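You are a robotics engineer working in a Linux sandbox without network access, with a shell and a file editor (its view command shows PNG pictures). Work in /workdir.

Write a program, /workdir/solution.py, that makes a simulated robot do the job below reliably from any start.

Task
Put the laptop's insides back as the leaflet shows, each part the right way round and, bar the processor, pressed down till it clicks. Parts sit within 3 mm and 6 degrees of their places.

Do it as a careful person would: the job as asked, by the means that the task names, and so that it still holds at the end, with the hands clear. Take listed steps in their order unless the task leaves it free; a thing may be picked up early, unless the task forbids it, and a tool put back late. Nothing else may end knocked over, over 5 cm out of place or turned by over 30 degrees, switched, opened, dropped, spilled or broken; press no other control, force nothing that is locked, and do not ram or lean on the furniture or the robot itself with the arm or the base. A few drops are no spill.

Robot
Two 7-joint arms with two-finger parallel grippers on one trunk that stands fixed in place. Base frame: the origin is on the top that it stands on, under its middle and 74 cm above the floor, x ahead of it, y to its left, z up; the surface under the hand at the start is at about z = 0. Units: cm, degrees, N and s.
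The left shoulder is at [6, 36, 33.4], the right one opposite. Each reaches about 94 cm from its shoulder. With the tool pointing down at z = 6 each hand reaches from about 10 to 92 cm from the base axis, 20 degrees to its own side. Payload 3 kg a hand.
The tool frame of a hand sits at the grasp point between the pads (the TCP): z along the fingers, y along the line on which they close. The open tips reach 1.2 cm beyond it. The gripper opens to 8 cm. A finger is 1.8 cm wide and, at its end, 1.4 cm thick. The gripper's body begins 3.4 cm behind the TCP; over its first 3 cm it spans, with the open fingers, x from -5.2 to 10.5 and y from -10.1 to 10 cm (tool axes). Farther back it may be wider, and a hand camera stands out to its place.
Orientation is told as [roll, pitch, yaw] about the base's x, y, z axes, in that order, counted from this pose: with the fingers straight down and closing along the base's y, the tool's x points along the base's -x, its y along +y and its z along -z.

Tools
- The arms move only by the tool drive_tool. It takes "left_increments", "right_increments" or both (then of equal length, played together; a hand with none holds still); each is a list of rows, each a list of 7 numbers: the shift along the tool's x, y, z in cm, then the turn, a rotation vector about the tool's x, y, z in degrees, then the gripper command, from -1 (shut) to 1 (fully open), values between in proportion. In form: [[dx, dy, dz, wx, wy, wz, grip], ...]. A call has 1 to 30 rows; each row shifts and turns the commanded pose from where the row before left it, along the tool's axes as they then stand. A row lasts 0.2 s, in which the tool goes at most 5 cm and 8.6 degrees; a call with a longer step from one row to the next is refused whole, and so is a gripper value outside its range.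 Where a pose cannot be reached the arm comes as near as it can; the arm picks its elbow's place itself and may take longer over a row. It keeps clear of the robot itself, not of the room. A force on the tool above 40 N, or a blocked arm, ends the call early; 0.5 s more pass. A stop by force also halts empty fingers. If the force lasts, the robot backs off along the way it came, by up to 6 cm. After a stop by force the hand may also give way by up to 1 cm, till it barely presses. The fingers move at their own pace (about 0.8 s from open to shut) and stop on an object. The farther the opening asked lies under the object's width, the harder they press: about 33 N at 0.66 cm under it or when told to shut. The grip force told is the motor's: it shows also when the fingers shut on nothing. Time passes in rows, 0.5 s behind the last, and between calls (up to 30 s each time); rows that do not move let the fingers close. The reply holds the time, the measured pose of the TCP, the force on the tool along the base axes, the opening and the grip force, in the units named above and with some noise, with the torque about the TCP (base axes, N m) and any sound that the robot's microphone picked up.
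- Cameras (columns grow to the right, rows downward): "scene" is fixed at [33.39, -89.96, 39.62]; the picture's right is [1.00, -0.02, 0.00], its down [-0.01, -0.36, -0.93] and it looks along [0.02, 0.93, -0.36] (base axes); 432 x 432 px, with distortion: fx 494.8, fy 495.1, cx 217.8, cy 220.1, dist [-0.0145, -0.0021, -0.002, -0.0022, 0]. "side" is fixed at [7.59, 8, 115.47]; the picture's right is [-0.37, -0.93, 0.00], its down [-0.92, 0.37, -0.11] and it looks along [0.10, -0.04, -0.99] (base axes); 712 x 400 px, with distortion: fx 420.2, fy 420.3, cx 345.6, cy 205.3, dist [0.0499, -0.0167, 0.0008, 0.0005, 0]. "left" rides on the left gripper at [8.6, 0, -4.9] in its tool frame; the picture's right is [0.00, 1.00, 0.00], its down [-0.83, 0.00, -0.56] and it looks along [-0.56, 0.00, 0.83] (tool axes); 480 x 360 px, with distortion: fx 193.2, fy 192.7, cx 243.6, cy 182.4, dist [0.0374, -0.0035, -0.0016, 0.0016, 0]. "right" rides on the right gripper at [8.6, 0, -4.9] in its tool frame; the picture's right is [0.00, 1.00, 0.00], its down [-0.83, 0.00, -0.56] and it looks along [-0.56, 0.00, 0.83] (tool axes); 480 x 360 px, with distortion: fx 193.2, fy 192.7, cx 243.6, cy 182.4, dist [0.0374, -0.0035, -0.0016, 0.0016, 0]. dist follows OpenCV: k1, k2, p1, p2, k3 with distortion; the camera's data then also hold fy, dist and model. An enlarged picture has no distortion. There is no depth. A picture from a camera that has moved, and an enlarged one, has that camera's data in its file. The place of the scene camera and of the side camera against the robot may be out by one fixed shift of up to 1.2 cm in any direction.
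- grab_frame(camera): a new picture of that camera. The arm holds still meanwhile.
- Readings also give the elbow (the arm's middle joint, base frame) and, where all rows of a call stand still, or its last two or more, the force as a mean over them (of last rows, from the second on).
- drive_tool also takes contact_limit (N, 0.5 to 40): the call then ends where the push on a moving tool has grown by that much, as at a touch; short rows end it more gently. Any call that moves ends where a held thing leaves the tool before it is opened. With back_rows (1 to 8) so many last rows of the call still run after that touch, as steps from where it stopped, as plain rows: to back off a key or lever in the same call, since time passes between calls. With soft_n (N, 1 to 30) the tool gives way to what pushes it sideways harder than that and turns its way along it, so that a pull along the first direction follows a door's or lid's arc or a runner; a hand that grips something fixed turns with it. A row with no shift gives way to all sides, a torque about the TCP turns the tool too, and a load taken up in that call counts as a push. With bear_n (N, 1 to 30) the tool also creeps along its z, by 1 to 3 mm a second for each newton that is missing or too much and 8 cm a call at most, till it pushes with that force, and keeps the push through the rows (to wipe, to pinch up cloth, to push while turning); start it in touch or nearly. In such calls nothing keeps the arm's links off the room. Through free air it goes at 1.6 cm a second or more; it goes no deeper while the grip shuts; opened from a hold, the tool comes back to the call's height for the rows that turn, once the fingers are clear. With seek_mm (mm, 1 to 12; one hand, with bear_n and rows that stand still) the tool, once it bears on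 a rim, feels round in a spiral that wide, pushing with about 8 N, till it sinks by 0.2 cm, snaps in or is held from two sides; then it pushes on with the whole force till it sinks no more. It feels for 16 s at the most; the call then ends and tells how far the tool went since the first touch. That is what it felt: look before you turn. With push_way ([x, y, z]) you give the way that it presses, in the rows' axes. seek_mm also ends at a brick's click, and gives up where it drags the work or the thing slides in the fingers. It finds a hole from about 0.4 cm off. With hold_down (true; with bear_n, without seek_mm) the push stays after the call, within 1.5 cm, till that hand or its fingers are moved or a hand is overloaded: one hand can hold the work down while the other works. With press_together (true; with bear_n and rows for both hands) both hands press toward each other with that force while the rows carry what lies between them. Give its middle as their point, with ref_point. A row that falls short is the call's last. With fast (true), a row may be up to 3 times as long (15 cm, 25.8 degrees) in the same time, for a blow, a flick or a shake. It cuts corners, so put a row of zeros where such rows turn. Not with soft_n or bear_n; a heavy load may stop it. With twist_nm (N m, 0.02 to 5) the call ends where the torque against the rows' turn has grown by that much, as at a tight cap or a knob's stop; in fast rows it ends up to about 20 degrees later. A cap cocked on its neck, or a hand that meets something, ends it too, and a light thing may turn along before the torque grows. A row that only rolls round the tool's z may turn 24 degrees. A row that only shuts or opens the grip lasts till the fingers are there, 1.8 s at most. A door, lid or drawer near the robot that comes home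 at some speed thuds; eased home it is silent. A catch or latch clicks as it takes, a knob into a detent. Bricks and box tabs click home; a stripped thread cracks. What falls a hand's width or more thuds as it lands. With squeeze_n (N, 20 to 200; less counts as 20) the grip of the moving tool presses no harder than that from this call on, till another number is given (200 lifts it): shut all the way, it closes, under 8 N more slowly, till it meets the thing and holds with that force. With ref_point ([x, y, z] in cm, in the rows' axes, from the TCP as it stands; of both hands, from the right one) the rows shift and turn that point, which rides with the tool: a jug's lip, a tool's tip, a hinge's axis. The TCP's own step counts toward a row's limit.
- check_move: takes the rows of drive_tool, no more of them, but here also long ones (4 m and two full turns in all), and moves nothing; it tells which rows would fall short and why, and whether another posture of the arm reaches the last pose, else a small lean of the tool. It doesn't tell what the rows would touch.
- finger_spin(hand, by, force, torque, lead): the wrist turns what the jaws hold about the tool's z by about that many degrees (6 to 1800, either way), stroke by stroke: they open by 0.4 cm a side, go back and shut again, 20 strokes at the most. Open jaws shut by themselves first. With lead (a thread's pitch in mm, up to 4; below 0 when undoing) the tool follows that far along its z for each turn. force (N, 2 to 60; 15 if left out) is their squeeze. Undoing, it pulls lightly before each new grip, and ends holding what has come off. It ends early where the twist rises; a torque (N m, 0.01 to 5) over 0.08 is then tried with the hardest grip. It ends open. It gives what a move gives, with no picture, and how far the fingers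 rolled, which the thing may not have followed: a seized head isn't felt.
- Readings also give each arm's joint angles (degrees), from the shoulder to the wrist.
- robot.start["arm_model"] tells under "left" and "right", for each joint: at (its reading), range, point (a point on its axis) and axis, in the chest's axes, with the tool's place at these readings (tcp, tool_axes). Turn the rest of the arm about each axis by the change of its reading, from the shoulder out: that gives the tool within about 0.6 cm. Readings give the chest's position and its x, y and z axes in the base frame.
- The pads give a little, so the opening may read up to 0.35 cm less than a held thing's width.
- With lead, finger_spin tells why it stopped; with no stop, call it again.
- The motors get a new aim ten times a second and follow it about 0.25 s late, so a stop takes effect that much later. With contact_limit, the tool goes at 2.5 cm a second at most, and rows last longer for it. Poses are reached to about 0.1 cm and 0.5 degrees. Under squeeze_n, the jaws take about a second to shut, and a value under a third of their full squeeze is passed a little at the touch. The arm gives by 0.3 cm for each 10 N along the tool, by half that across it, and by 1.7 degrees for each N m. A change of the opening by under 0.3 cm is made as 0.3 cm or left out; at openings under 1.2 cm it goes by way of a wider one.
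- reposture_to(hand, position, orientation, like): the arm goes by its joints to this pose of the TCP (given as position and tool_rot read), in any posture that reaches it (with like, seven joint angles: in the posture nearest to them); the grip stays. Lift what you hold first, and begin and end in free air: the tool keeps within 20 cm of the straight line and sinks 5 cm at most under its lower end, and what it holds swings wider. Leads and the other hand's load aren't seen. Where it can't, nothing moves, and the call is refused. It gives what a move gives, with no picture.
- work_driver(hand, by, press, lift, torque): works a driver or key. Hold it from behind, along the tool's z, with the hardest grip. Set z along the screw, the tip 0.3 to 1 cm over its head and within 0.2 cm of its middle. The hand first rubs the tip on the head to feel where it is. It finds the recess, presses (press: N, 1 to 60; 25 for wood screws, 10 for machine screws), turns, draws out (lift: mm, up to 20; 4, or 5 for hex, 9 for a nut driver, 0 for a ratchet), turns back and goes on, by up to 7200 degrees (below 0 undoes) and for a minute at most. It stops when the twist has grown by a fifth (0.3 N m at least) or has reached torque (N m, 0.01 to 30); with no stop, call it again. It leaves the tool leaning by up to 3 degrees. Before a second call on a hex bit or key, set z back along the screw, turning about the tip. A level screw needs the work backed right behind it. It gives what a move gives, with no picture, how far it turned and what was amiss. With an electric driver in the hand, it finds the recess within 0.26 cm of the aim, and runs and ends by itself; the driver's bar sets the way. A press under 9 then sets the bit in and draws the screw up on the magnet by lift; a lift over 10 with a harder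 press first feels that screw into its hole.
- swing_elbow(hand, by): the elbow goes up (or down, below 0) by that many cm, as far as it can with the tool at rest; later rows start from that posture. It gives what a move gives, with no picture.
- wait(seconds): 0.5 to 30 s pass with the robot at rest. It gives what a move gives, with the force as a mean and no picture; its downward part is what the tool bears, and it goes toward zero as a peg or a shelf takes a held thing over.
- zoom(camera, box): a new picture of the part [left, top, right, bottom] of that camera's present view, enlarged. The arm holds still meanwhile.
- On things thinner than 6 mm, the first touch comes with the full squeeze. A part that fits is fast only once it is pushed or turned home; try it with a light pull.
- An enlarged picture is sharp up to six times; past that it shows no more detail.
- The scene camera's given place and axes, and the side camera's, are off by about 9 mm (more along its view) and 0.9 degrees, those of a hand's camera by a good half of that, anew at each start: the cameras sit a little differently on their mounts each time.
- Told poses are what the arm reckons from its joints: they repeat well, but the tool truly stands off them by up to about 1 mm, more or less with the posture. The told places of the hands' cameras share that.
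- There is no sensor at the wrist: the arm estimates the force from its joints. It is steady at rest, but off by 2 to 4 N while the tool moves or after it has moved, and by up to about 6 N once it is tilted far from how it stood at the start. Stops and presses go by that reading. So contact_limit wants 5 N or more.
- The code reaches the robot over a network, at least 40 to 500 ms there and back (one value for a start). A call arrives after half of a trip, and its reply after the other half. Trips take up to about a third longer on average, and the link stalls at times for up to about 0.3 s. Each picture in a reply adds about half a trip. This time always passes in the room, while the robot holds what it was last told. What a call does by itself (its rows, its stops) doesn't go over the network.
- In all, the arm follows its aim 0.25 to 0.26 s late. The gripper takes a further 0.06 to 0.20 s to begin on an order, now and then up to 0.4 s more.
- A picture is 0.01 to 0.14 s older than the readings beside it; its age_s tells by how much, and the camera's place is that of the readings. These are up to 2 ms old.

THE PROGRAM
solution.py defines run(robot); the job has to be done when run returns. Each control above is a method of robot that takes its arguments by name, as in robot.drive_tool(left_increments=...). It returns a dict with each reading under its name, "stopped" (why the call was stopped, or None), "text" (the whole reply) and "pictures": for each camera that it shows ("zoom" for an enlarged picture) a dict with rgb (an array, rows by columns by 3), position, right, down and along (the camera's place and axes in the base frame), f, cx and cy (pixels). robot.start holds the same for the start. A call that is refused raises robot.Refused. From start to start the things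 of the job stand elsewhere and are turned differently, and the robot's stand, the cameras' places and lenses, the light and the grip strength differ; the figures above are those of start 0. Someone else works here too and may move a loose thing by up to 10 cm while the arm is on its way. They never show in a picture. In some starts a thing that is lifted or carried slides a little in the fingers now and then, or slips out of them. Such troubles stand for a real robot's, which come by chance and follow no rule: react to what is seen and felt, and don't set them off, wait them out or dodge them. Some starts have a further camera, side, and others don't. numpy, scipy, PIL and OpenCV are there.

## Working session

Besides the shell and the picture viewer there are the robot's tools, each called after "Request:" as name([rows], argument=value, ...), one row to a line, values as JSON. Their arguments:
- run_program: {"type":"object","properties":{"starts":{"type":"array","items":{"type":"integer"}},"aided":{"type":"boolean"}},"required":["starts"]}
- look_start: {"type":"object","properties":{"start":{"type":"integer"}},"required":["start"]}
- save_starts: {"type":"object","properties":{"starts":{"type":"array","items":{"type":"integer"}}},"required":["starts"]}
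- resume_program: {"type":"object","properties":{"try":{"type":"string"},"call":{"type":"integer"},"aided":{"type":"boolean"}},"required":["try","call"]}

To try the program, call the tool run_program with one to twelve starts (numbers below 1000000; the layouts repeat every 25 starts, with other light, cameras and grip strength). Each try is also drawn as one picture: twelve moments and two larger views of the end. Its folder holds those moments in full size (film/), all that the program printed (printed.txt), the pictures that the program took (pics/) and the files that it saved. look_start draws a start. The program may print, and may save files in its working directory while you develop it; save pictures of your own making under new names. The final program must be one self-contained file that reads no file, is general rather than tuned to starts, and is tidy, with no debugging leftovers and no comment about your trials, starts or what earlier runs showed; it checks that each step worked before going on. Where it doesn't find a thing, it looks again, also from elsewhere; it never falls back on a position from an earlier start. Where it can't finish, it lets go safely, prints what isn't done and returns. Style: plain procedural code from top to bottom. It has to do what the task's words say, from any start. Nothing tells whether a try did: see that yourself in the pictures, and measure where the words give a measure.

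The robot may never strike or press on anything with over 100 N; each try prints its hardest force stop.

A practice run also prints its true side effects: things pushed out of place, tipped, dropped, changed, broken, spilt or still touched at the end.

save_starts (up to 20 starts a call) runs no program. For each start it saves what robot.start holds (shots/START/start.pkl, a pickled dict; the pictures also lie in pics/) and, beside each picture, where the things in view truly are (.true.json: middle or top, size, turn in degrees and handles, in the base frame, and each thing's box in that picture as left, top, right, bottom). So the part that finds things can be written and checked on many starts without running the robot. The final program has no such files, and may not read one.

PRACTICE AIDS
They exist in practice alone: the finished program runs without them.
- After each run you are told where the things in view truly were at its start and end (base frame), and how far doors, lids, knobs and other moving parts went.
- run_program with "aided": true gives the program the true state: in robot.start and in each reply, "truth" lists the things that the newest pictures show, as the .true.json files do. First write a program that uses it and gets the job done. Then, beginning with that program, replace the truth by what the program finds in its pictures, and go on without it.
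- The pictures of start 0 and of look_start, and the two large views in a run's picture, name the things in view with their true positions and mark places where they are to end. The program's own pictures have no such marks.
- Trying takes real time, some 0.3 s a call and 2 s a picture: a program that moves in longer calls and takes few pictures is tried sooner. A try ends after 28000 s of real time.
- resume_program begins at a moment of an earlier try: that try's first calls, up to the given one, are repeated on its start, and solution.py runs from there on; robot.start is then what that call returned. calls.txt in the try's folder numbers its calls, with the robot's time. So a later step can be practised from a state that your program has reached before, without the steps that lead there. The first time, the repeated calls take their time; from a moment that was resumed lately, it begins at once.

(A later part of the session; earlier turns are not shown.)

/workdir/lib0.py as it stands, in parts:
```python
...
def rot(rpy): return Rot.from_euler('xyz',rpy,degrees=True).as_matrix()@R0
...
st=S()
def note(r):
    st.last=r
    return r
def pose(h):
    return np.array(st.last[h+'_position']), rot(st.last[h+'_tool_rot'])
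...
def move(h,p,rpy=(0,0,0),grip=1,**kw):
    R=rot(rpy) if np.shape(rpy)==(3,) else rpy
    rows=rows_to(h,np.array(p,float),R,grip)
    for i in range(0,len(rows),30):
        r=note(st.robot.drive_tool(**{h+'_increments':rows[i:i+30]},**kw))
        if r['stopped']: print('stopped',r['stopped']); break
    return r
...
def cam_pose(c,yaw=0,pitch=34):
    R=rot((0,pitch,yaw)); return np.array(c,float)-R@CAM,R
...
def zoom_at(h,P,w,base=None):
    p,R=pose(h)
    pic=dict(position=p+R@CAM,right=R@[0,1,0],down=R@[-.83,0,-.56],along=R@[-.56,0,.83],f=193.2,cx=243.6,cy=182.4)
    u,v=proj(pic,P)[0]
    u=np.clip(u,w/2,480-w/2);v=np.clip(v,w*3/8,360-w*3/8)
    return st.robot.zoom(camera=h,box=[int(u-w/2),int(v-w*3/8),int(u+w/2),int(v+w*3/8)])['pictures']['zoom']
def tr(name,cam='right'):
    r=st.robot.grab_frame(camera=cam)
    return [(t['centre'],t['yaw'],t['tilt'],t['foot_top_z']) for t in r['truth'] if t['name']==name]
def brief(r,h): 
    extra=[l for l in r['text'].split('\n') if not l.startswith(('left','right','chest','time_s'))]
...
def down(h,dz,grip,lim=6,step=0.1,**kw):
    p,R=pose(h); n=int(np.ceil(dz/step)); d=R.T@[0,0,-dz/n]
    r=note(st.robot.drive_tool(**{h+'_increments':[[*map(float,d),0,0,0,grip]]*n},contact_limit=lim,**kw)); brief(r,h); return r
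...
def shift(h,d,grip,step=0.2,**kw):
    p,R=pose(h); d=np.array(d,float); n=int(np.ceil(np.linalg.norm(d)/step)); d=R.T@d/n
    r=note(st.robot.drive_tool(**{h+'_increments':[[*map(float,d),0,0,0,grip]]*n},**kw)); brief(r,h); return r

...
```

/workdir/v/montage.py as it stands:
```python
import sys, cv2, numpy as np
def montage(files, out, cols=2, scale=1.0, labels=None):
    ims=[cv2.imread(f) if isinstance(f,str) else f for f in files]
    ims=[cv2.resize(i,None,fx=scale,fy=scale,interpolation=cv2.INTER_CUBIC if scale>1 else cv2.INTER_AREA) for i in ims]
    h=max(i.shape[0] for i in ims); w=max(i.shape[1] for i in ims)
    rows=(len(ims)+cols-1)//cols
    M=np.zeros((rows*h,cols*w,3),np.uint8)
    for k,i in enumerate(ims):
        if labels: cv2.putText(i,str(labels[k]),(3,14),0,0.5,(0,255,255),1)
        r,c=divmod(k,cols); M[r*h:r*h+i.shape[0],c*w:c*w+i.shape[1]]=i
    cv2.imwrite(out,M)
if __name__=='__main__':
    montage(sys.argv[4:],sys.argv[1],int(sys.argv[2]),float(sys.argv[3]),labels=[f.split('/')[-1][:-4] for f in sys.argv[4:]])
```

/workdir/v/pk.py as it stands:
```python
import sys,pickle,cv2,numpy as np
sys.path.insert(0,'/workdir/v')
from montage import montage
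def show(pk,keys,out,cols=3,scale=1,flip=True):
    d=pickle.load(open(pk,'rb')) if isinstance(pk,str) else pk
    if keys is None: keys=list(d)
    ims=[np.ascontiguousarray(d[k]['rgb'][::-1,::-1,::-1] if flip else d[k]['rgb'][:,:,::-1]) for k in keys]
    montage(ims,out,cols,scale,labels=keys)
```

```bash
cd /workdir
cat > ex1.py <<'E'
def run(robot):
    st.robot=robot; note(robot.start)
    out={}
    t=[t for t in robot.start['truth'] if t['name']=='processor'][0]
    c=np.array(t['centre'])
    r=move('left',[40,45,30])
    h='right'
    move(h,[40,-5,20])
    R=rot((0,0,0))
    u=np.array([4.7,1.9,0]);u/=np.linalg.norm(u)
    move(h,[c[0]-.2,c[1],5],R,-1); move(h,[c[0]-.2,c[1],3],R,-1)
    down(h,1,-1,lim=5,step=0.05)
    F0=np.array(note(robot.wait(seconds=0.5))[h+'_force'])
    def reg(want):
        e=want-(np.array(st.last[h+'_force'])-F0)
        d=-e/24; n=np.linalg.norm(d)
        if n>0.5: d*=0.5/n
        p,R=pose(h)
        return note(robot.drive_tool(right_increments=[[*map(float,R.T@d/3),0,0,0,-1]]*3))
    for i in range(3): reg(np.array([0,0,25.]))
    last=0
    for i in range(75):
        p,_=pose(h)
        if p[1]>13.2: u=np.array([1.,0,0])
        r=reg(np.array([0,0,26.])-u*22)
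        if r['stopped']: brief(r,h); break
        r=note(robot.wait(seconds=8))
        if i%4==0: brief(r,h); print(tr('processor'))
    reg(np.array([0,0,15.]));reg(np.array([0,0,5.]));shift(h,[-0.5,0,4],-1,step=1)
    move(h,*cam_pose([46,13,15]))
    out['a']=zoom_at(h,[46,13,1],110)
    pickle.dump(out,open('ex1.pkl','wb'))
E
cat lib0.py ex1.py > solution.py
```

```text
(no output)
```

Request:
run_program(starts=[9], aided=true)

```text
start 9: the program ran to its end; ended at 791 s after 183 calls; force stops 0; side effects: none; picture: runs/019_start9/film.png
truly, at the start (base frame, cm): processor middle [41.8, 11.4, 1.1], turned -125.0 degrees; main board middle [45.9, 33.5, 1.7], turned -90.0 degrees; cooling fan middle [21.8, 34.6, 1.1], turned 158.0 degrees; hard drive middle [44.1, 52.3, 0.4], turned -131.0 degrees; flat battery middle [51.2, -36.0, 0.7], turned -118.0 degrees; speaker middle [40.0, -18.9, 1.1], turned -90.0 degrees; speaker middle [38.9, -22.7, 1.4], turned -90.0 degrees; lid hinge middle [41.0, -46.2, 0.6], turned -173.0 degrees; lid hinge middle [34.5, -15.0, 0.8], turned -92.0 degrees; power jack middle [31.1, 51.0, 0.6], turned -22.0 degrees; port board middle [36.2, -30.1, 1.0], turned -75.0 degrees; memory stick middle [24.6, -20.0, 1.0], turned -90.0 degrees; memory stick middle [24.6, -30.2, 1.0], turned -90.0 degrees; radio card middle [31.4, -25.0, 1.0], turned -90.0 degrees; coin cell middle [27.7, -37.1, 0.4], turned -108.0 degrees; heat sink middle [26.4, 14.0, 1.3], turned -11.0 degrees
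truly, at the end (base frame, cm): processor middle [45.5, 12.8, 1.1], turned -128.0 degrees; main board middle [45.9, 33.5, 1.7], turned -90.0 degrees; cooling fan middle [21.8, 34.6, 1.1], turned 158.0 degrees; hard drive middle [44.1, 52.3, 0.4], turned -131.0 degrees; flat battery middle [51.2, -36.0, 0.7], turned -118.0 degrees; speaker middle [40.0, -18.9, 1.1], turned -90.0 degrees; speaker middle [38.9, -22.7, 1.4], turned -90.0 degrees; lid hinge middle [41.0, -46.2, 0.6], turned -173.0 degrees; lid hinge middle [34.5, -15.0, 0.8], turned -92.0 degrees; power jack middle [31.1, 51.0, 0.6], turned -22.0 degrees; port board middle [36.2, -30.1, 1.0], turned -75.0 degrees; memory stick middle [24.6, -20.0, 1.0], turned -90.0 degrees; memory stick middle [24.6, -30.2, 1.0], turned -90.0 degrees; radio card middle [31.4, -25.0, 1.0], turned -90.0 degrees; coin cell middle [27.7, -37.1, 0.4], turned -108.0 degrees; heat sink middle [26.4, 14.0, 1.3], turned -11.0 degrees
```

```bash
cd /workdir; v/last; python3 -c "
import sys,glob; sys.path.insert(0,'v')
from pk import *
show(sorted(glob.glob('runs/*/ex1.pkl'))[-1],None,'v/m1.png',1,1)
"
```

```text
9.5 [41.68, 11.44, 2.48] [0.4, -0.1, 0.4] F [-0.2, 0.5, 0.2] w 0.0 22.2 stopped in row 13 (right  []
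25.2 [41.73, 11.48, 2.45] [0.3, -0.1, 0.4] F [-13.4, -8.5, 30.4] w 0.0 22.6  []
[([41.8, 11.4, 1.1], -125.0, 0, [0.9, 1.2])]
66.3 [42.39, 11.79, 2.44] [0.3, 0.1, 0.6] F [-16.7, -6.6, 24.9] w 0.0 22.5  []
[([42.1, 11.6, 1.1], -125.0, 0, [0.9, 1.2])]
107.3 [42.78, 11.99, 2.44] [0.3, 0.2, 0.6] F [-18.2, -8.1, 26.5] w 0.0 22.5  []
[([42.5, 11.7, 1.1], -125.0, 0, [0.9, 1.2])]
148.3 [43.13, 12.13, 2.45] [0.3, 0.2, 0.6] F [-17.5, -5.9, 25.6] w 0.0 22.6  []
[([42.8, 11.9, 1.1], -125.0, 0, [0.9, 1.2])]
189.3 [43.52, 12.35, 2.43] [0.3, 0.2, 0.6] F [-18.2, -8.3, 26.6] w 0.0 22.3  []
[([43.1, 12.0, 1.1], -125.0, 0, [0.9, 1.2])]
230.5 [43.94, 12.53, 2.45] [0.4, 0.2, 0.6] F [-17.8, -6.2, 25.1] w 0.0 23.2  []
[([43.5, 12.2, 1.1], -126.0, 0, [0.9, 1.2])]
271.7 [44.33, 12.69, 2.45] [0.4, 0.2, 0.6] F [-17.6, -6.2, 24.8] w 0.0 22.6  []
[([43.7, 12.3, 1.1], -126.0, 0, [0.9, 1.2])]
312.9 [44.66, 12.87, 2.45] [0.3, 0.3, 0.6] F [-19.6, -7.4, 25.4] w 0.0 23.4  []
[([44.0, 12.4, 1.1], -126.0, 0, [0.9, 1.2])]
353.7 [44.97, 12.98, 2.43] [0.4, 0.2, 0.5] F [-17.8, -6.1, 24.6] w 0.0 22.9  []
[([44.3, 12.6, 1.1], -127.0, 0, [0.9, 1.2])]
394.7 [45.31, 13.12, 2.43] [0.3, 0.3, 0.5] F [-20.4, -8.2, 27.0] w 0.0 22.7  []
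[([44.6, 12.7, 1.1], -127.0, 0, [0.9, 1.2])]
435.7 [45.58, 13.25, 2.43] [0.6, 0.2, 0.5] F [-17.8, 0.1, 23.8] w 0.0 22.7  []
[([44.8, 12.8, 1.1], -127.0, 0, [0.9, 1.2])]
476.6 [45.82, 13.23, 2.43] [0.6, 0.2, 0.5] F [-21.0, -0.2, 26.4] w 0.0 23.1  []
[([45.1, 12.8, 1.1], -128.0, 0, [0.9, 1.2])]
517.6 [46.07, 13.22, 2.44] [0.6, 0.2, 0.5] F [-20.7, -0.1, 26.6] w 0.0 22.8  []
[([45.3, 12.8, 1.1], -128.0, 0, [0.9, 1.2])]
558.6 [46.3, 13.21, 2.44] [0.6, 0.2, 0.6] F [-21.8, -0.3, 27.1] w 0.0 22.6  []
[([45.5, 12.8, 1.1], -128.0, 0, [0.9, 1.2])]
599.8 [46.3, 13.21, 2.44] [0.6, 0.2, 0.7] F [-24.6, -2.2, 28.3] w 0.0 22.8  []
[([45.5, 12.8, 1.1], -128.0, 0, [0.9, 1.2])]
640.8 [46.3, 13.2, 2.45] [0.7, 0.2, 0.7] F [-21.2, 2.5, 24.4] w 0.0 22.6  []
[([45.5, 12.8, 1.1], -128.0, 0, [0.9, 1.2])]
681.8 [46.3, 13.2, 2.45] [0.7, 0.2, 0.7] F [-21.3, 2.5, 24.5] w 0.0 22.8  []
[([45.5, 12.8, 1.1], -128.0, 0, [0.9, 1.2])]
722.7 [46.3, 13.21, 2.44] [0.6, 0.2, 0.7] F [-24.5, -2.3, 28.3] w 0.0 22.6  []
[([45.5, 12.8, 1.1], -128.0, 0, [0.9, 1.2])]
763.9 [46.3, 13.2, 2.45] [0.7, 0.2, 0.7] F [-21.3, 2.6, 24.6] w 0.0 22.6  []
[([45.5, 12.8, 1.1], -128.0, 0, [0.9, 1.2])]
789.2 [45.67, 12.71, 5.83] [0.4, -0.1, 0.4] F [-1.3, 0.6, -2.7] w 0.0 23.1  []
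```

View /workdir/v/m1.png

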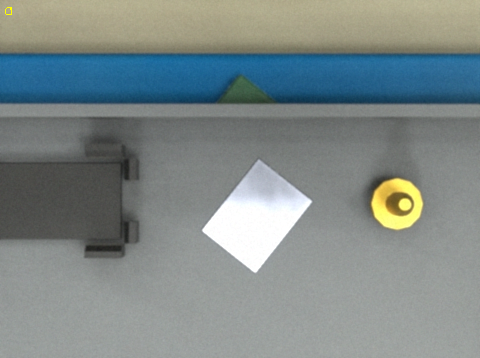

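```bash
cd /workdir
cat > kin.py <<'E'
import numpy as np
SHOULDER={'left':np.array([6,36,33.4]),'right':np.array([6,-36,33.4])}
LIM=np.array([[-164.0, 164.0], [-99.0, 99.0], [-164.0, 164.0], [6.0, 174.0], [-164.0, 164.0], [-33.0, 179.0], [-209.0, 119.0]])
def unit(v): return v/np.maximum(np.linalg.norm(v,axis=-1,keepdims=True),1e-9)
def dot(a,b): return np.sum(a*b,axis=-1)
def angle(a,b,axis): return np.degrees(np.arctan2(dot(np.cross(a,b),axis),dot(a,b)))
def postures(hand,p,R):
    """all arm postures for tool pose: joints, elbow, wrist, ..."""
    S=SHOULDER[hand]; side=1 if hand=='right' else -1
    q7=np.arange(-205,116,5.0); a=np.radians(side*q7)[:,None]
    x,y,z=R.T
    e=-x*np.cos(a)+y*np.sin(a)
    e=np.r_[e,e]; q7=np.r_[q7,q7]; branch=np.repeat([1,-1],len(a))[:,None]
    O7=p-20.7*z
    W=O7-8.8*e
    j6=np.cross(e,z)
    d=np.linalg.norm(S-W,axis=1); u=(S-W)/d[:,None]
    A,B=np.hypot(31.6,8.25),np.hypot(38.4,8.25)
    with np.errstate(invalid='ignore'):
        q4=180+26.76-np.degrees(np.arccos((A*A+B*B-d*d)/(2*A*B)))
        beta=np.arccos((B*B+d*d-A*A)/(2*B*d))-np.arctan2(8.25,38.4)
        flat=u-dot(u,j6)[:,None]*j6; n=np.linalg.norm(flat,axis=1); flat/=n[:,None]
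        c=np.cos(beta)/n
        back=flat*c[:,None]+branch*np.cross(j6,flat)*np.sqrt(1-c*c)[:,None]   # wrist -> elbow along joint 5
    j4=unit(np.cross(u,back))
    E=W+38.4*back+8.25*np.cross(j4,back)
    t=np.arctan2(8.25,31.6); up=unit(E-S)*np.cos(t)-np.cross(j4,unit(E-S))*np.sin(t)
    out=[]
    for s in (1,-1):
        az=np.arctan2(s*up[:,1],s*up[:,0]); j2=np.c_[-np.sin(az),np.cos(az),0*az]
        q=np.c_[side*np.degrees(az),s*np.degrees(np.arccos(up[:,2])),side*angle(j2,j4,up),q4,side*angle(j4,j6,-back),angle(-back,z*np.ones_like(back),j6),q7]
        out.append(q)
    return np.r_[out[0],out[1]],np.r_[E,E],np.r_[W,W]
if __name__=='__main__':
    from lib0 import rot
    import builtins
    for h,p,rpy,q in [('right',[56.1,-6.97,25.52],[0,0,0],[26.0,10.1,4.3,117.4,-1.0,52.6,30.7]),('left',[50.23,28.53,24.85],[0,0,0],[5.2,-10.3,4.4,143.7,1.1,46.5,8.8]),('right',[52.01,-0.09,29.98],[0.3,-15,0],[31.3, 2.9, 8.5, 123.5, -14.5, 42.8, 49.6])]:
        Q,E,W=postures(h,np.array(p),rot(rpy))
        k=np.abs(Q[:,6]-q[6])<2.6
        builtins.print(q); builtins.print(np.round(np.c_[Q[k],E[k]],1))
E
python3 kin.py
```

```text
[26.0, 10.1, 4.3, 117.4, -1.0, 52.6, 30.7]
[[  31.3   10.    -1.2  117.5    0.2   76.7   30.    17.7  -29.1   63.1]
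 [  30.3  140.7 -179.7  117.5  179.8  132.6   30.    28.8  -22.7   14.2]
 [-148.7  -10.   178.8  117.5    0.2   76.7   30.    17.7  -29.1   63.1]
 [-149.7 -140.7    0.3  117.5  179.8  132.6   30.    28.8  -22.7   14.2]]
[5.2, -10.3, 4.4, 143.7, 1.1, 46.5, 8.8]
[[-166.1   10.3  175.8  143.7   -0.8   70.8   10.     8.5   36.    66. ]
 [   8.5  153.   179.   143.7 -179.2  146.4   10.    27.4   32.7    9. ]
 [  13.9  -10.3   -4.2  143.7   -0.8   70.8   10.     8.5   36.    66. ]
 [-171.5 -153.    -1.   143.7 -179.2  146.4   10.    27.4   32.7    9. ]]
[31.3, 2.9, 8.5, 123.5, -14.5, 42.8, 49.6]
[[ -36.1   13.7   80.5  123.4  -25.2   68.6   50.    17.9  -34.6   63.8]
 [   1.5  130.8  141.1  123.4 -154.8  124.4   50.    34.   -30.1   17.6]
 [ 143.9  -13.7  -99.5  123.4  -25.2   68.6   50.    17.9  -34.6   63.8]
 [-178.5 -130.8  -38.9  123.4 -154.8  124.4   50.    34.   -30.1   17.6]]
```

```bash
cd /workdir; ls; cat lib0.py; cat kin.py; ls runs
```

```text
ex1.py
kin.py
lib0.py
log.txt
pics
runs
shots
solution.py
start0
v
import numpy as np, cv2, pickle, time
from scipy.spatial.transform import Rotation as Rot
R0=np.diag([-1.,1,-1])
def rot(rpy): return Rot.from_euler('xyz',rpy,degrees=True).as_matrix()@R0
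class S: pass
st=S()
def note(r):
    st.last=r
    return r
def pose(h):
    return np.array(st.last[h+'_position']), rot(st.last[h+'_tool_rot'])
def rows_to(h,p,R,grip,step=4.0,ang=8.0,frm=None):
    p0,Ra=frm or pose(h)
    rv=Rot.from_matrix(Ra.T@R).as_rotvec()
    n=int(max(1,np.ceil(np.linalg.norm(p-p0)/step),np.ceil(np.degrees(np.linalg.norm(rv))/ang)))
    rows=[];Rc=Ra
    for i in range(n):
        d=Rc.T@((np.array(p)-p0)/n)
        rows.append([*map(float,d),*map(float,np.degrees(rv/n)),grip])
        Rc=Rc@Rot.from_rotvec(rv/n).as_matrix()
    return rows
def move(h,p,rpy=(0,0,0),grip=1,**kw):
    R=rot(rpy) if np.shape(rpy)==(3,) else rpy
    rows=rows_to(h,np.array(p,float),R,grip)
    for i in range(0,len(rows),30):
        r=note(st.robot.drive_tool(**{h+'_increments':rows[i:i+30]},**kw))
        if r['stopped']: print('stopped',r['stopped']); break
    return r
CAM=np.array([8.6,0,-4.9])
def cam_pose(c,yaw=0,pitch=34):
    R=rot((0,pitch,yaw)); return np.array(c,float)-R@CAM,R
def proj(pic,P):
    d=np.atleast_2d(P)-np.array(pic['position'])
    x=d@np.array(pic['right']);y=d@np.array(pic['down']);z=d@np.array(pic['along'])
    return np.c_[pic['cx']+pic['f']*x/z,pic['cy']+pic['f']*y/z]
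def zoom_at(h,P,w,base=None):
    p,R=pose(h)
    pic=dict(position=p+R@CAM,right=R@[0,1,0],down=R@[-.83,0,-.56],along=R@[-.56,0,.83],f=193.2,cx=243.6,cy=182.4)
    u,v=proj(pic,P)[0]
    u=np.clip(u,w/2,480-w/2);v=np.clip(v,w*3/8,360-w*3/8)
    return st.robot.zoom(camera=h,box=[int(u-w/2),int(v-w*3/8),int(u+w/2),int(v+w*3/8)])['pictures']['zoom']
def tr(name,cam='right'):
    r=st.robot.grab_frame(camera=cam)
    return [(t['centre'],t['yaw'],t['tilt'],t['foot_top_z']) for t in r['truth'] if t['name']==name]
def brief(r,h): 
    extra=[l for l in r['text'].split('\n') if not l.startswith(('left','right','chest','time_s'))]
    print(r['time_s'],r[h+'_position'],r[h+'_tool_rot'],'F',r[h+'_force'],'w',r[h+'_grip_width'],r[h+'_finger_force'],(r['stopped'] or '')[:25],[e[:90] for e in extra if not e.startswith('stopped')])
def down(h,dz,grip,lim=6,step=0.1,**kw):
    p,R=pose(h); n=int(np.ceil(dz/step)); d=R.T@[0,0,-dz/n]
    r=note(st.robot.drive_tool(**{h+'_increments':[[*map(float,d),0,0,0,grip]]*n},contact_limit=lim,**kw)); brief(r,h); return r
def g(w): return w/4-1
def hold(h,grip,n=5,**kw):
    r=note(st.robot.drive_tool(**{h+'_increments':[[0,0,0,0,0,0,grip]]*n},**kw)); brief(r,h); return r
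def shift(h,d,grip,step=0.2,**kw):
    p,R=pose(h); d=np.array(d,float); n=int(np.ceil(np.linalg.norm(d)/step)); d=R.T@d/n
    r=note(st.robot.drive_tool(**{h+'_increments':[[*map(float,d),0,0,0,grip]]*n},**kw)); brief(r,h); return r

_log=open('log.txt','w')
def print(*a): _log.write(' '.join(map(str,a))+'\n'); _log.flush()
import numpy as np
SHOULDER={'left':np.array([6,36,33.4]),'right':np.array([6,-36,33.4])}
LIM=np.array([[-164.0, 164.0], [-99.0, 99.0], [-164.0, 164.0], [6.0, 174.0], [-164.0, 164.0], [-33.0, 179.0], [-209.0, 119.0]])
def unit(v): return v/np.maximum(np.linalg.norm(v,axis=-1,keepdims=True),1e-9)
def dot(a,b): return np.sum(a*b,axis=-1)
def angle(a,b,axis): return np.degrees(np.arctan2(dot(np.cross(a,b),axis),dot(a,b)))
def postures(hand,p,R):
    """all arm postures for tool pose: joints, elbow, wrist, ..."""
    S=SHOULDER[hand]; side=1 if hand=='right' else -1
    q7=np.arange(-205,116,5.0); a=np.radians(side*q7)[:,None]
    x,y,z=R.T
    e=-x*np.cos(a)+y*np.sin(a)
    e=np.r_[e,e]; q7=np.r_[q7,q7]; branch=np.repeat([1,-1],len(a))[:,None]
    O7=p-20.7*z
    W=O7-8.8*e
    j6=np.cross(e,z)
    d=np.linalg.norm(S-W,axis=1); u=(S-W)/d[:,None]
    A,B=np.hypot(31.6,8.25),np.hypot(38.4,8.25)
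    with np.errstate(invalid='ignore'):
        q4=180+26.76-np.degrees(np.arccos((A*A+B*B-d*d)/(2*A*B)))
        beta=np.arccos((B*B+d*d-A*A)/(2*B*d))-np.arctan2(8.25,38.4)
        flat=u-dot(u,j6)[:,None]*j6; n=np.linalg.norm(flat,axis=1); flat/=n[:,None]
        c=np.cos(beta)/n
        back=flat*c[:,None]+branch*np.cross(j6,flat)*np.sqrt(1-c*c)[:,None]   # wrist -> elbow along joint 5
    j4=unit(np.cross(u,back))
    E=W+38.4*back+8.25*np.cross(j4,back)
    t=np.arctan2(8.25,31.6); up=unit(E-S)*np.cos(t)-np.cross(j4,unit(E-S))*np.sin(t)
    out=[]
    for s in (1,-1):
        az=np.arctan2(s*up[:,1],s*up[:,0]); j2=np.c_[-np.sin(az),np.cos(az),0*az]
        q=np.c_[side*np.degrees(az),s*np.degrees(np.arccos(up[:,2])),side*angle(j2,j4,up),q4,side*angle(j4,j6,-back),angle(-back,z*np.ones_like(back),j6),q7]
        out.append(q)
    return np.r_[out[0],out[1]],np.r_[E,E],np.r_[W,W]
if __name__=='__main__':
    from lib0 import rot
    import builtins
    for h,p,rpy,q in [('right',[56.1,-6.97,25.52],[0,0,0],[26.0,10.1,4.3,117.4,-1.0,52.6,30.7]),('left',[50.23,28.53,24.85],[0,0,0],[5.2,-10.3,4.4,143.7,1.1,46.5,8.8]),('right',[52.01,-0.09,29.98],[0.3,-15,0],[31.3, 2.9, 8.5, 123.5, -14.5, 42.8, 49.6])]:
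        Q,E,W=postures(h,np.array(p),rot(rpy))
        k=np.abs(Q[:,6]-q[6])<2.6
        builtins.print(q); builtins.print(np.round(np.c_[Q[k],E[k]],1))
002_start1
004_start0
005_start9
006_start9
007_start9
008_start9
009_start9
010_start9
011_start12
011_start16
011_start17
011_start18
011_start2
011_start24
011_start4
011_start6
012_start12
012_start17
013_start17
014_start17
015_start17
016_start17
017_start17
017_start9
018_start9
019_start9
```

```bash
cd /workdir; cat v/pk.py v/last v/montage.py; python3 -c "
import pickle
s=pickle.load(open('shots/0/start.pkl','rb'))
print(s.keys())
import pprint
pprint.pprint(s['arm_model'],width=200)
print(s['text'])
"; cat shots/0/pics/000_scene.true.json | head -c 3000
```

```text
import sys,pickle,cv2,numpy as np
sys.path.insert(0,'/workdir/v')
from montage import montage
def show(pk,keys,out,cols=3,scale=1,flip=True):
    d=pickle.load(open(pk,'rb')) if isinstance(pk,str) else pk
    if keys is None: keys=list(d)
    ims=[np.ascontiguousarray(d[k]['rgb'][::-1,::-1,::-1] if flip else d[k]['rgb'][:,:,::-1]) for k in keys]
    montage(ims,out,cols,scale,labels=keys)
#!/bin/bash
cat $(ls -d /workdir/runs/* | tail -1)/log.txt
import sys, cv2, numpy as np
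def montage(files, out, cols=2, scale=1.0, labels=None):
    ims=[cv2.imread(f) if isinstance(f,str) else f for f in files]
    ims=[cv2.resize(i,None,fx=scale,fy=scale,interpolation=cv2.INTER_CUBIC if scale>1 else cv2.INTER_AREA) for i in ims]
    h=max(i.shape[0] for i in ims); w=max(i.shape[1] for i in ims)
    rows=(len(ims)+cols-1)//cols
    M=np.zeros((rows*h,cols*w,3),np.uint8)
    for k,i in enumerate(ims):
        if labels: cv2.putText(i,str(labels[k]),(3,14),0,0.5,(0,255,255),1)
        r,c=divmod(k,cols); M[r*h:r*h+i.shape[0],c*w:c*w+i.shape[1]]=i
    cv2.imwrite(out,M)
if __name__=='__main__':
    montage(sys.argv[4:],sys.argv[1],int(sys.argv[2]),float(sys.argv[3]),labels=[f.split('/')[-1][:-4] for f in sys.argv[4:]])
dict_keys(['stopped', 'text', 'time_s', 'left_position', 'left_tool_rot', 'left_force', 'left_moment', 'left_grip_width', 'left_finger_force', 'left_joint angles', 'left_elbow', 'right_position', 'right_tool_rot', 'right_force', 'right_moment', 'right_grip_width', 'right_finger_force', 'right_joint angles', 'right_elbow', 'chest position', 'chest axes', 'pictures', 'arm_model'])
{'left': {'at': [5.19, -10.27, 4.41, 143.69, 1.09, 46.54, 8.79],
          'axis': [[0.0, 0.0, -1.0], [0.0905, 0.9959, 0.0], [0.1776, -0.0161, -0.984], [0.1655, 0.9861, 0.0137], [-0.7176, 0.1109, 0.6876], [0.1526, 0.9883, -0.0001], [-0.0003, 0.0001, 1.0]],
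          'point': [[6.0, 36.0, 0.0], [6.0, 36.0, 0.0], [0.39, 36.51, 31.1], [8.39, 35.15, 32.56], [41.53, 29.87, 12.15], [41.53, 29.87, 12.15], [50.23, 28.52, 1.45]],
          'range': [[-164.0, 164.0], [-99.0, 99.0], [-164.0, 164.0], [6.0, 174.0], [-164.0, 164.0], [-33.0, 179.0], [-209.0, 119.0]],
          'slides': [False, False, False, False, False, False, False],
          'tcp': [50.23, 28.52, -8.55],
          'tool_axes': [[-1.0, -0.0003, -0.0003], [-0.0003, 1.0, -0.0001], [0.0003, -0.0001, -1.0]]},
 'right': {'at': [25.96, 10.08, 4.28, 117.45, -0.99, 52.57, 30.66],
           'axis': [[0.0, 0.0, 1.0], [-0.4377, 0.8991, 0.0], [0.1574, 0.0766, 0.9846], [-0.5026, 0.8644, 0.0131], [0.6818, 0.4057, -0.6087], [-0.5117, 0.8592, -0.0006], [-0.0007, -0.0011, -1.0]],
           'point': [[6.0, -36.0, 0.0], [6.0, -36.0, 0.0], [10.97, -33.58, 31.12], [17.99, -29.48, 29.68], [48.55, -11.45, 12.85], [48.55, -11.45, 12.85], [56.11, -6.96, 2.13]],
           'range': [[-164.0, 164.0], [-99.0, 99.0], [-164.0, 164.0], [6.0, 174.0], [-164.0, 164.0], [-33.0, 179.0], [-209.0, 119.0]],
           'slides': [False, False, False, False, False, False, False],
           'tcp': [56.1, -6.97, -7.87],
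           'tool_axes': [[-1.0, -0.002, 0.0008], [-0.002, 1.0, -0.0011], [-0.0007, -0.0011, -1.0]]}}
time_s: 0.0
left_position: [50.23, 28.53, 24.85]
left_tool_rot: [0.0, 0.0, 0.0]
left_force: [0.0, 0.0, 0.0]
left_moment: [0.0, 0.0, 0.0]
left_grip_width: 8.0
left_finger_force: 0.0
left_joint angles: [5.2, -10.3, 4.4, 143.7, 1.1, 46.5, 8.8]
left_elbow: [8.39, 35.09, 66.0]
right_position: [56.1, -6.97, 25.52]
right_tool_rot: [-0.1, 0.0, 0.1]
right_force: [0.0, 0.0, 0.0]
right_moment: [0.0, 0.0, 0.0]
right_grip_width: 8.0
right_finger_force: 0.1
right_joint angles: [26.0, 10.1, 4.3, 117.4, -1.0, 52.6, 30.7]
right_elbow: [17.99, -29.5, 63.1]
chest position: [0.01, -0.0, 33.4]
chest axes: [[1.0, 0.0, 0.0], [0.0, 1.0, 0.0], [0.0, 0.0, 1.0]]
{"time_s": 0.0, "things": [{"name": "processor", "centre": [22.9, -0.1, 0.8], "size": [3.5, 3.5, 0.4], "yaw": -69.0, "tilt": 15, "foot_top_z": [0.0, 1.6], "box": [143, 235, 164, 248]}, {"name": "main board", "centre": [55.4, 33.0, 1.4], "size": [17.0, 10.5, 1.8], "yaw": -177.0, "tilt": 3, "foot_top_z": [0.0, 2.8], "box": [258, 181, 310, 197]}, {"name": "cooling fan", "centre": [24.3, 43.0, 1.2], "size": [5.6, 5.6, 1.1], "yaw": 67.0, "tilt": 7, "foot_top_z": [0.2, 2.2], "box": [163, 174, 189, 182]}, {"name": "hard drive", "centre": [12.0, 21.6, 0.4], "size": [7.8, 5.4, 0.8], "yaw": -71.0, "tilt": 0, "foot_top_z": [0.0, 0.8], "box": [103, 198, 132, 214]}, {"name": "flat battery", "centre": [46.4, -33.1, 1.1], "size": [15.0, 5.4, 0.9], "yaw": 103.0, "tilt": 5, "foot_top_z": [0.0, 2.2], "box": [264, 299, 345, 379]}, {"name": "speaker", "centre": [37.6, -19.4, 0.8], "size": [1.8, 4.8, 1.1], "yaw": -97.0, "tilt": 0, "foot_top_z": [0.2, 1.3], "box": [217, 283, 248, 293]}, {"name": "speaker", "centre": [38.9, -22.7, 1.4], "size": [1.8, 4.8, 1.1], "yaw":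 -90.0, "tilt": 0, "foot_top_z": [0.8, 1.9], "box": [225, 290, 257, 301]}, {"name": "lid hinge", "centre": [29.0, -22.0, 0.8], "size": [3.2, 1.4, 1.2], "yaw": 137.0, "tilt": 0, "foot_top_z": [0.2, 1.5], "box": [167, 291, 188, 305]}, {"name": "lid hinge", "centre": [39.0, -44.3, 0.6], "size": [3.2, 1.4, 1.2], "yaw": -171.0, "tilt": 0, "foot_top_z": [0.0, 1.3], "box": [237, 389, 267, 406]}, {"name": "power jack", "centre": [42.0, 20.9, 1.6], "size": [1.6, 1.4, 1.2], "yaw": -178.0, "tilt": 0, "foot_top_z": [1.0, 2.2], "box": [241, 198, 248, 202]}, {"name": "port board", "centre": [33.3, -31.7, 1.3], "size": [2.8, 4.0, 1.0], "yaw": -97.0, "tilt": 15, "foot_top_z": [0.2, 2.3], "box": [188, 321, 219, 342]}, {"name": "memory stick", "centre": [24.6, -20.0, 1.0], "size": [6.8, 3.0, 0.4], "yaw": -90.0, "tilt": 0, "foot_top_z": [0.8, 1.2], "box": [138, 279, 162, 301]}, {"name": "memory stick", "centre": [24.6, -30.2, 1.0], "size": [6.8, 3.0, 0.4], "yaw": -90.0, "tilt": 0, "foot_top_z": [0.8, 1.2], "box": [128, 312, 155, 340]}, {"name": "radio card", "centre": [31.4, -25.0, 1.0], "size": [3.0, 2.7, 0.4], "yaw": -90.0, "tilt": 0, "foot_top_z": [0.8, 1.2], "box": [182, 300, 202, 312]}, {"name": "coin cell", "centre": [34.8, -36.7, 0.4], "size": [2.0, 2.0, 0.3], "yaw": -94.0, "tilt": 0, "foot_top_z": [0.2, 0.5], "box": [207, 351, 223, 363]}, {"name": "heat sink", "centre": [36.2, 52.3, 1.0], "size": [14.5, 3.0, 2.4], "yaw": -142.0, "tilt": 6, "foot_top_z": [-1.0, 2.9], "box": [195, 160, 238, 177]}]}
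```

View /workdir/start0/pics/000_side.png

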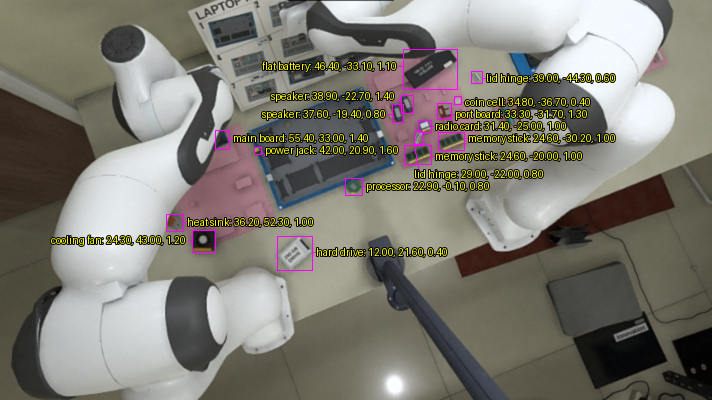

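```bash
cd /workdir; python3 -c "
import sys; sys.path.insert(0,'v')
from pk import show
import pickle
d=pickle.load(open('runs/005_start9/ex1.pkl','rb')); print(list(d))
for k in d: print(k,[round(x,2) for x in d[k]['position']],round(d[k]['f']))
show(d,[k for k in d if k.startswith('case4') or k.startswith('case3')],'pics/m1.png',3,1.3)
d=pickle.load(open('runs/006_start9/ex1.pkl','rb')); print(list(d))
"
```

```text
['above_g', 'above0', 'above1', 'final_g', 'final0', 'final1', 's7_g', 's70', 's71', 'case', 'case43_-9', 'case43_2', 'case43_13', 'case33_-9', 'case33_2', 'case33_13']
above_g [np.float64(41.89), np.float64(-9.01), np.float64(15.83)] 193
above0 [np.float64(41.89), np.float64(-9.01), np.float64(15.83)] 926
above1 [np.float64(41.89), np.float64(-9.01), np.float64(15.83)] 922
final_g [np.float64(41.88), np.float64(2.13), np.float64(15.76)] 193
final0 [np.float64(41.88), np.float64(2.1), np.float64(15.75)] 926
final1 [np.float64(41.88), np.float64(2.1), np.float64(15.75)] 922
s7_g [np.float64(41.93), np.float64(12.03), np.float64(15.75)] 193
s70 [np.float64(41.94), np.float64(12.03), np.float64(15.75)] 926
s71 [np.float64(41.94), np.float64(12.03), np.float64(15.75)] 922
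case [np.float64(38.1), np.float64(2.02), np.float64(30.09)] 193
case43_-9 [np.float64(43.12), np.float64(-9.04), np.float64(20.07)] 578
case43_2 [np.float64(42.96), np.float64(1.99), np.float64(20.15)] 578
case43_13 [np.float64(42.98), np.float64(12.91), np.float64(20.04)] 578
case33_-9 [np.float64(32.91), np.float64(-9.04), np.float64(20.14)] 578
case33_2 [np.float64(33.01), np.float64(2.12), np.float64(20.02)] 578
case33_13 [np.float64(33.1), np.float64(12.95), np.float64(20.16)] 578
['leaf', 'leaf2', 'flat battery4_top', 'flat battery4_0', 'flat battery4_-60', 'flat battery4_90', 'flat battery4_180', 'speaker5_top', 'speaker5_0', 'speaker5_-60', 'speaker5_90', 'speaker5_180', 'speaker6_top', 'speaker6_0', 'speaker6_-60', 'speaker6_90', 'speaker6_180', 'lid hinge7_top', 'lid hinge7_0', 'lid hinge7_-60', 'lid hinge7_90', 'lid hinge7_180', 'lid hinge8_top', 'lid hinge8_0', 'lid hinge8_-60', 'lid hinge8_90', 'lid hinge8_180', 'port board10_top', 'port board10_0', 'port board10_-60', 'port board10_90', 'port board10_180', 'memory stick11_top', 'memory stick11_0', 'memory stick11_-60', 'memory stick11_90', 'memory stick11_180', 'memory stick12_top', 'memory stick12_0', 'memory stick12_-60', 'memory stick12_90', 'memory stick12_180', 'radio card13_top', 'radio card13_0', 'radio card13_-60', 'radio card13_90', 'radio card13_180', 'coin cell14_top', 'coin cell14_0', 'coin cell14_-60', 'coin cell14_90', 'coin cell14_180', 'processor0_top', 'processor0_0', 'processor0_60', 'processor0_-90', 'processor0_-180', 'main board1_top', 'main board1_0', 'main board1_60', 'main board1_-90', 'main board1_-180', 'cooling fan2_top', 'cooling fan2_0', 'cooling fan2_60', 'cooling fan2_-90', 'cooling fan2_-180', 'hard drive3_top', 'hard drive3_0', 'hard drive3_60', 'hard drive3_-90', 'hard drive3_-180',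 'power jack9_top', 'power jack9_0', 'power jack9_60', 'power jack9_-90', 'power jack9_-180', 'heat sink15_top', 'heat sink15_0', 'heat sink15_60', 'heat sink15_-90', 'heat sink15_-180']
```

```bash
cd /workdir; python3 -c "
import sys; sys.path.insert(0,'v')
from pk import show
import pickle
d=pickle.load(open('runs/005_start9/ex1.pkl','rb'))
show(d,['case43_13','case43_2','case43_-9','case33_13','case33_2','case33_-9'],'pics/m1.png',3,1.3)
show(d,['final0','final1','s70','s71'],'pics/m2.png',2,1.8)
"
```

```text
(no output)
```

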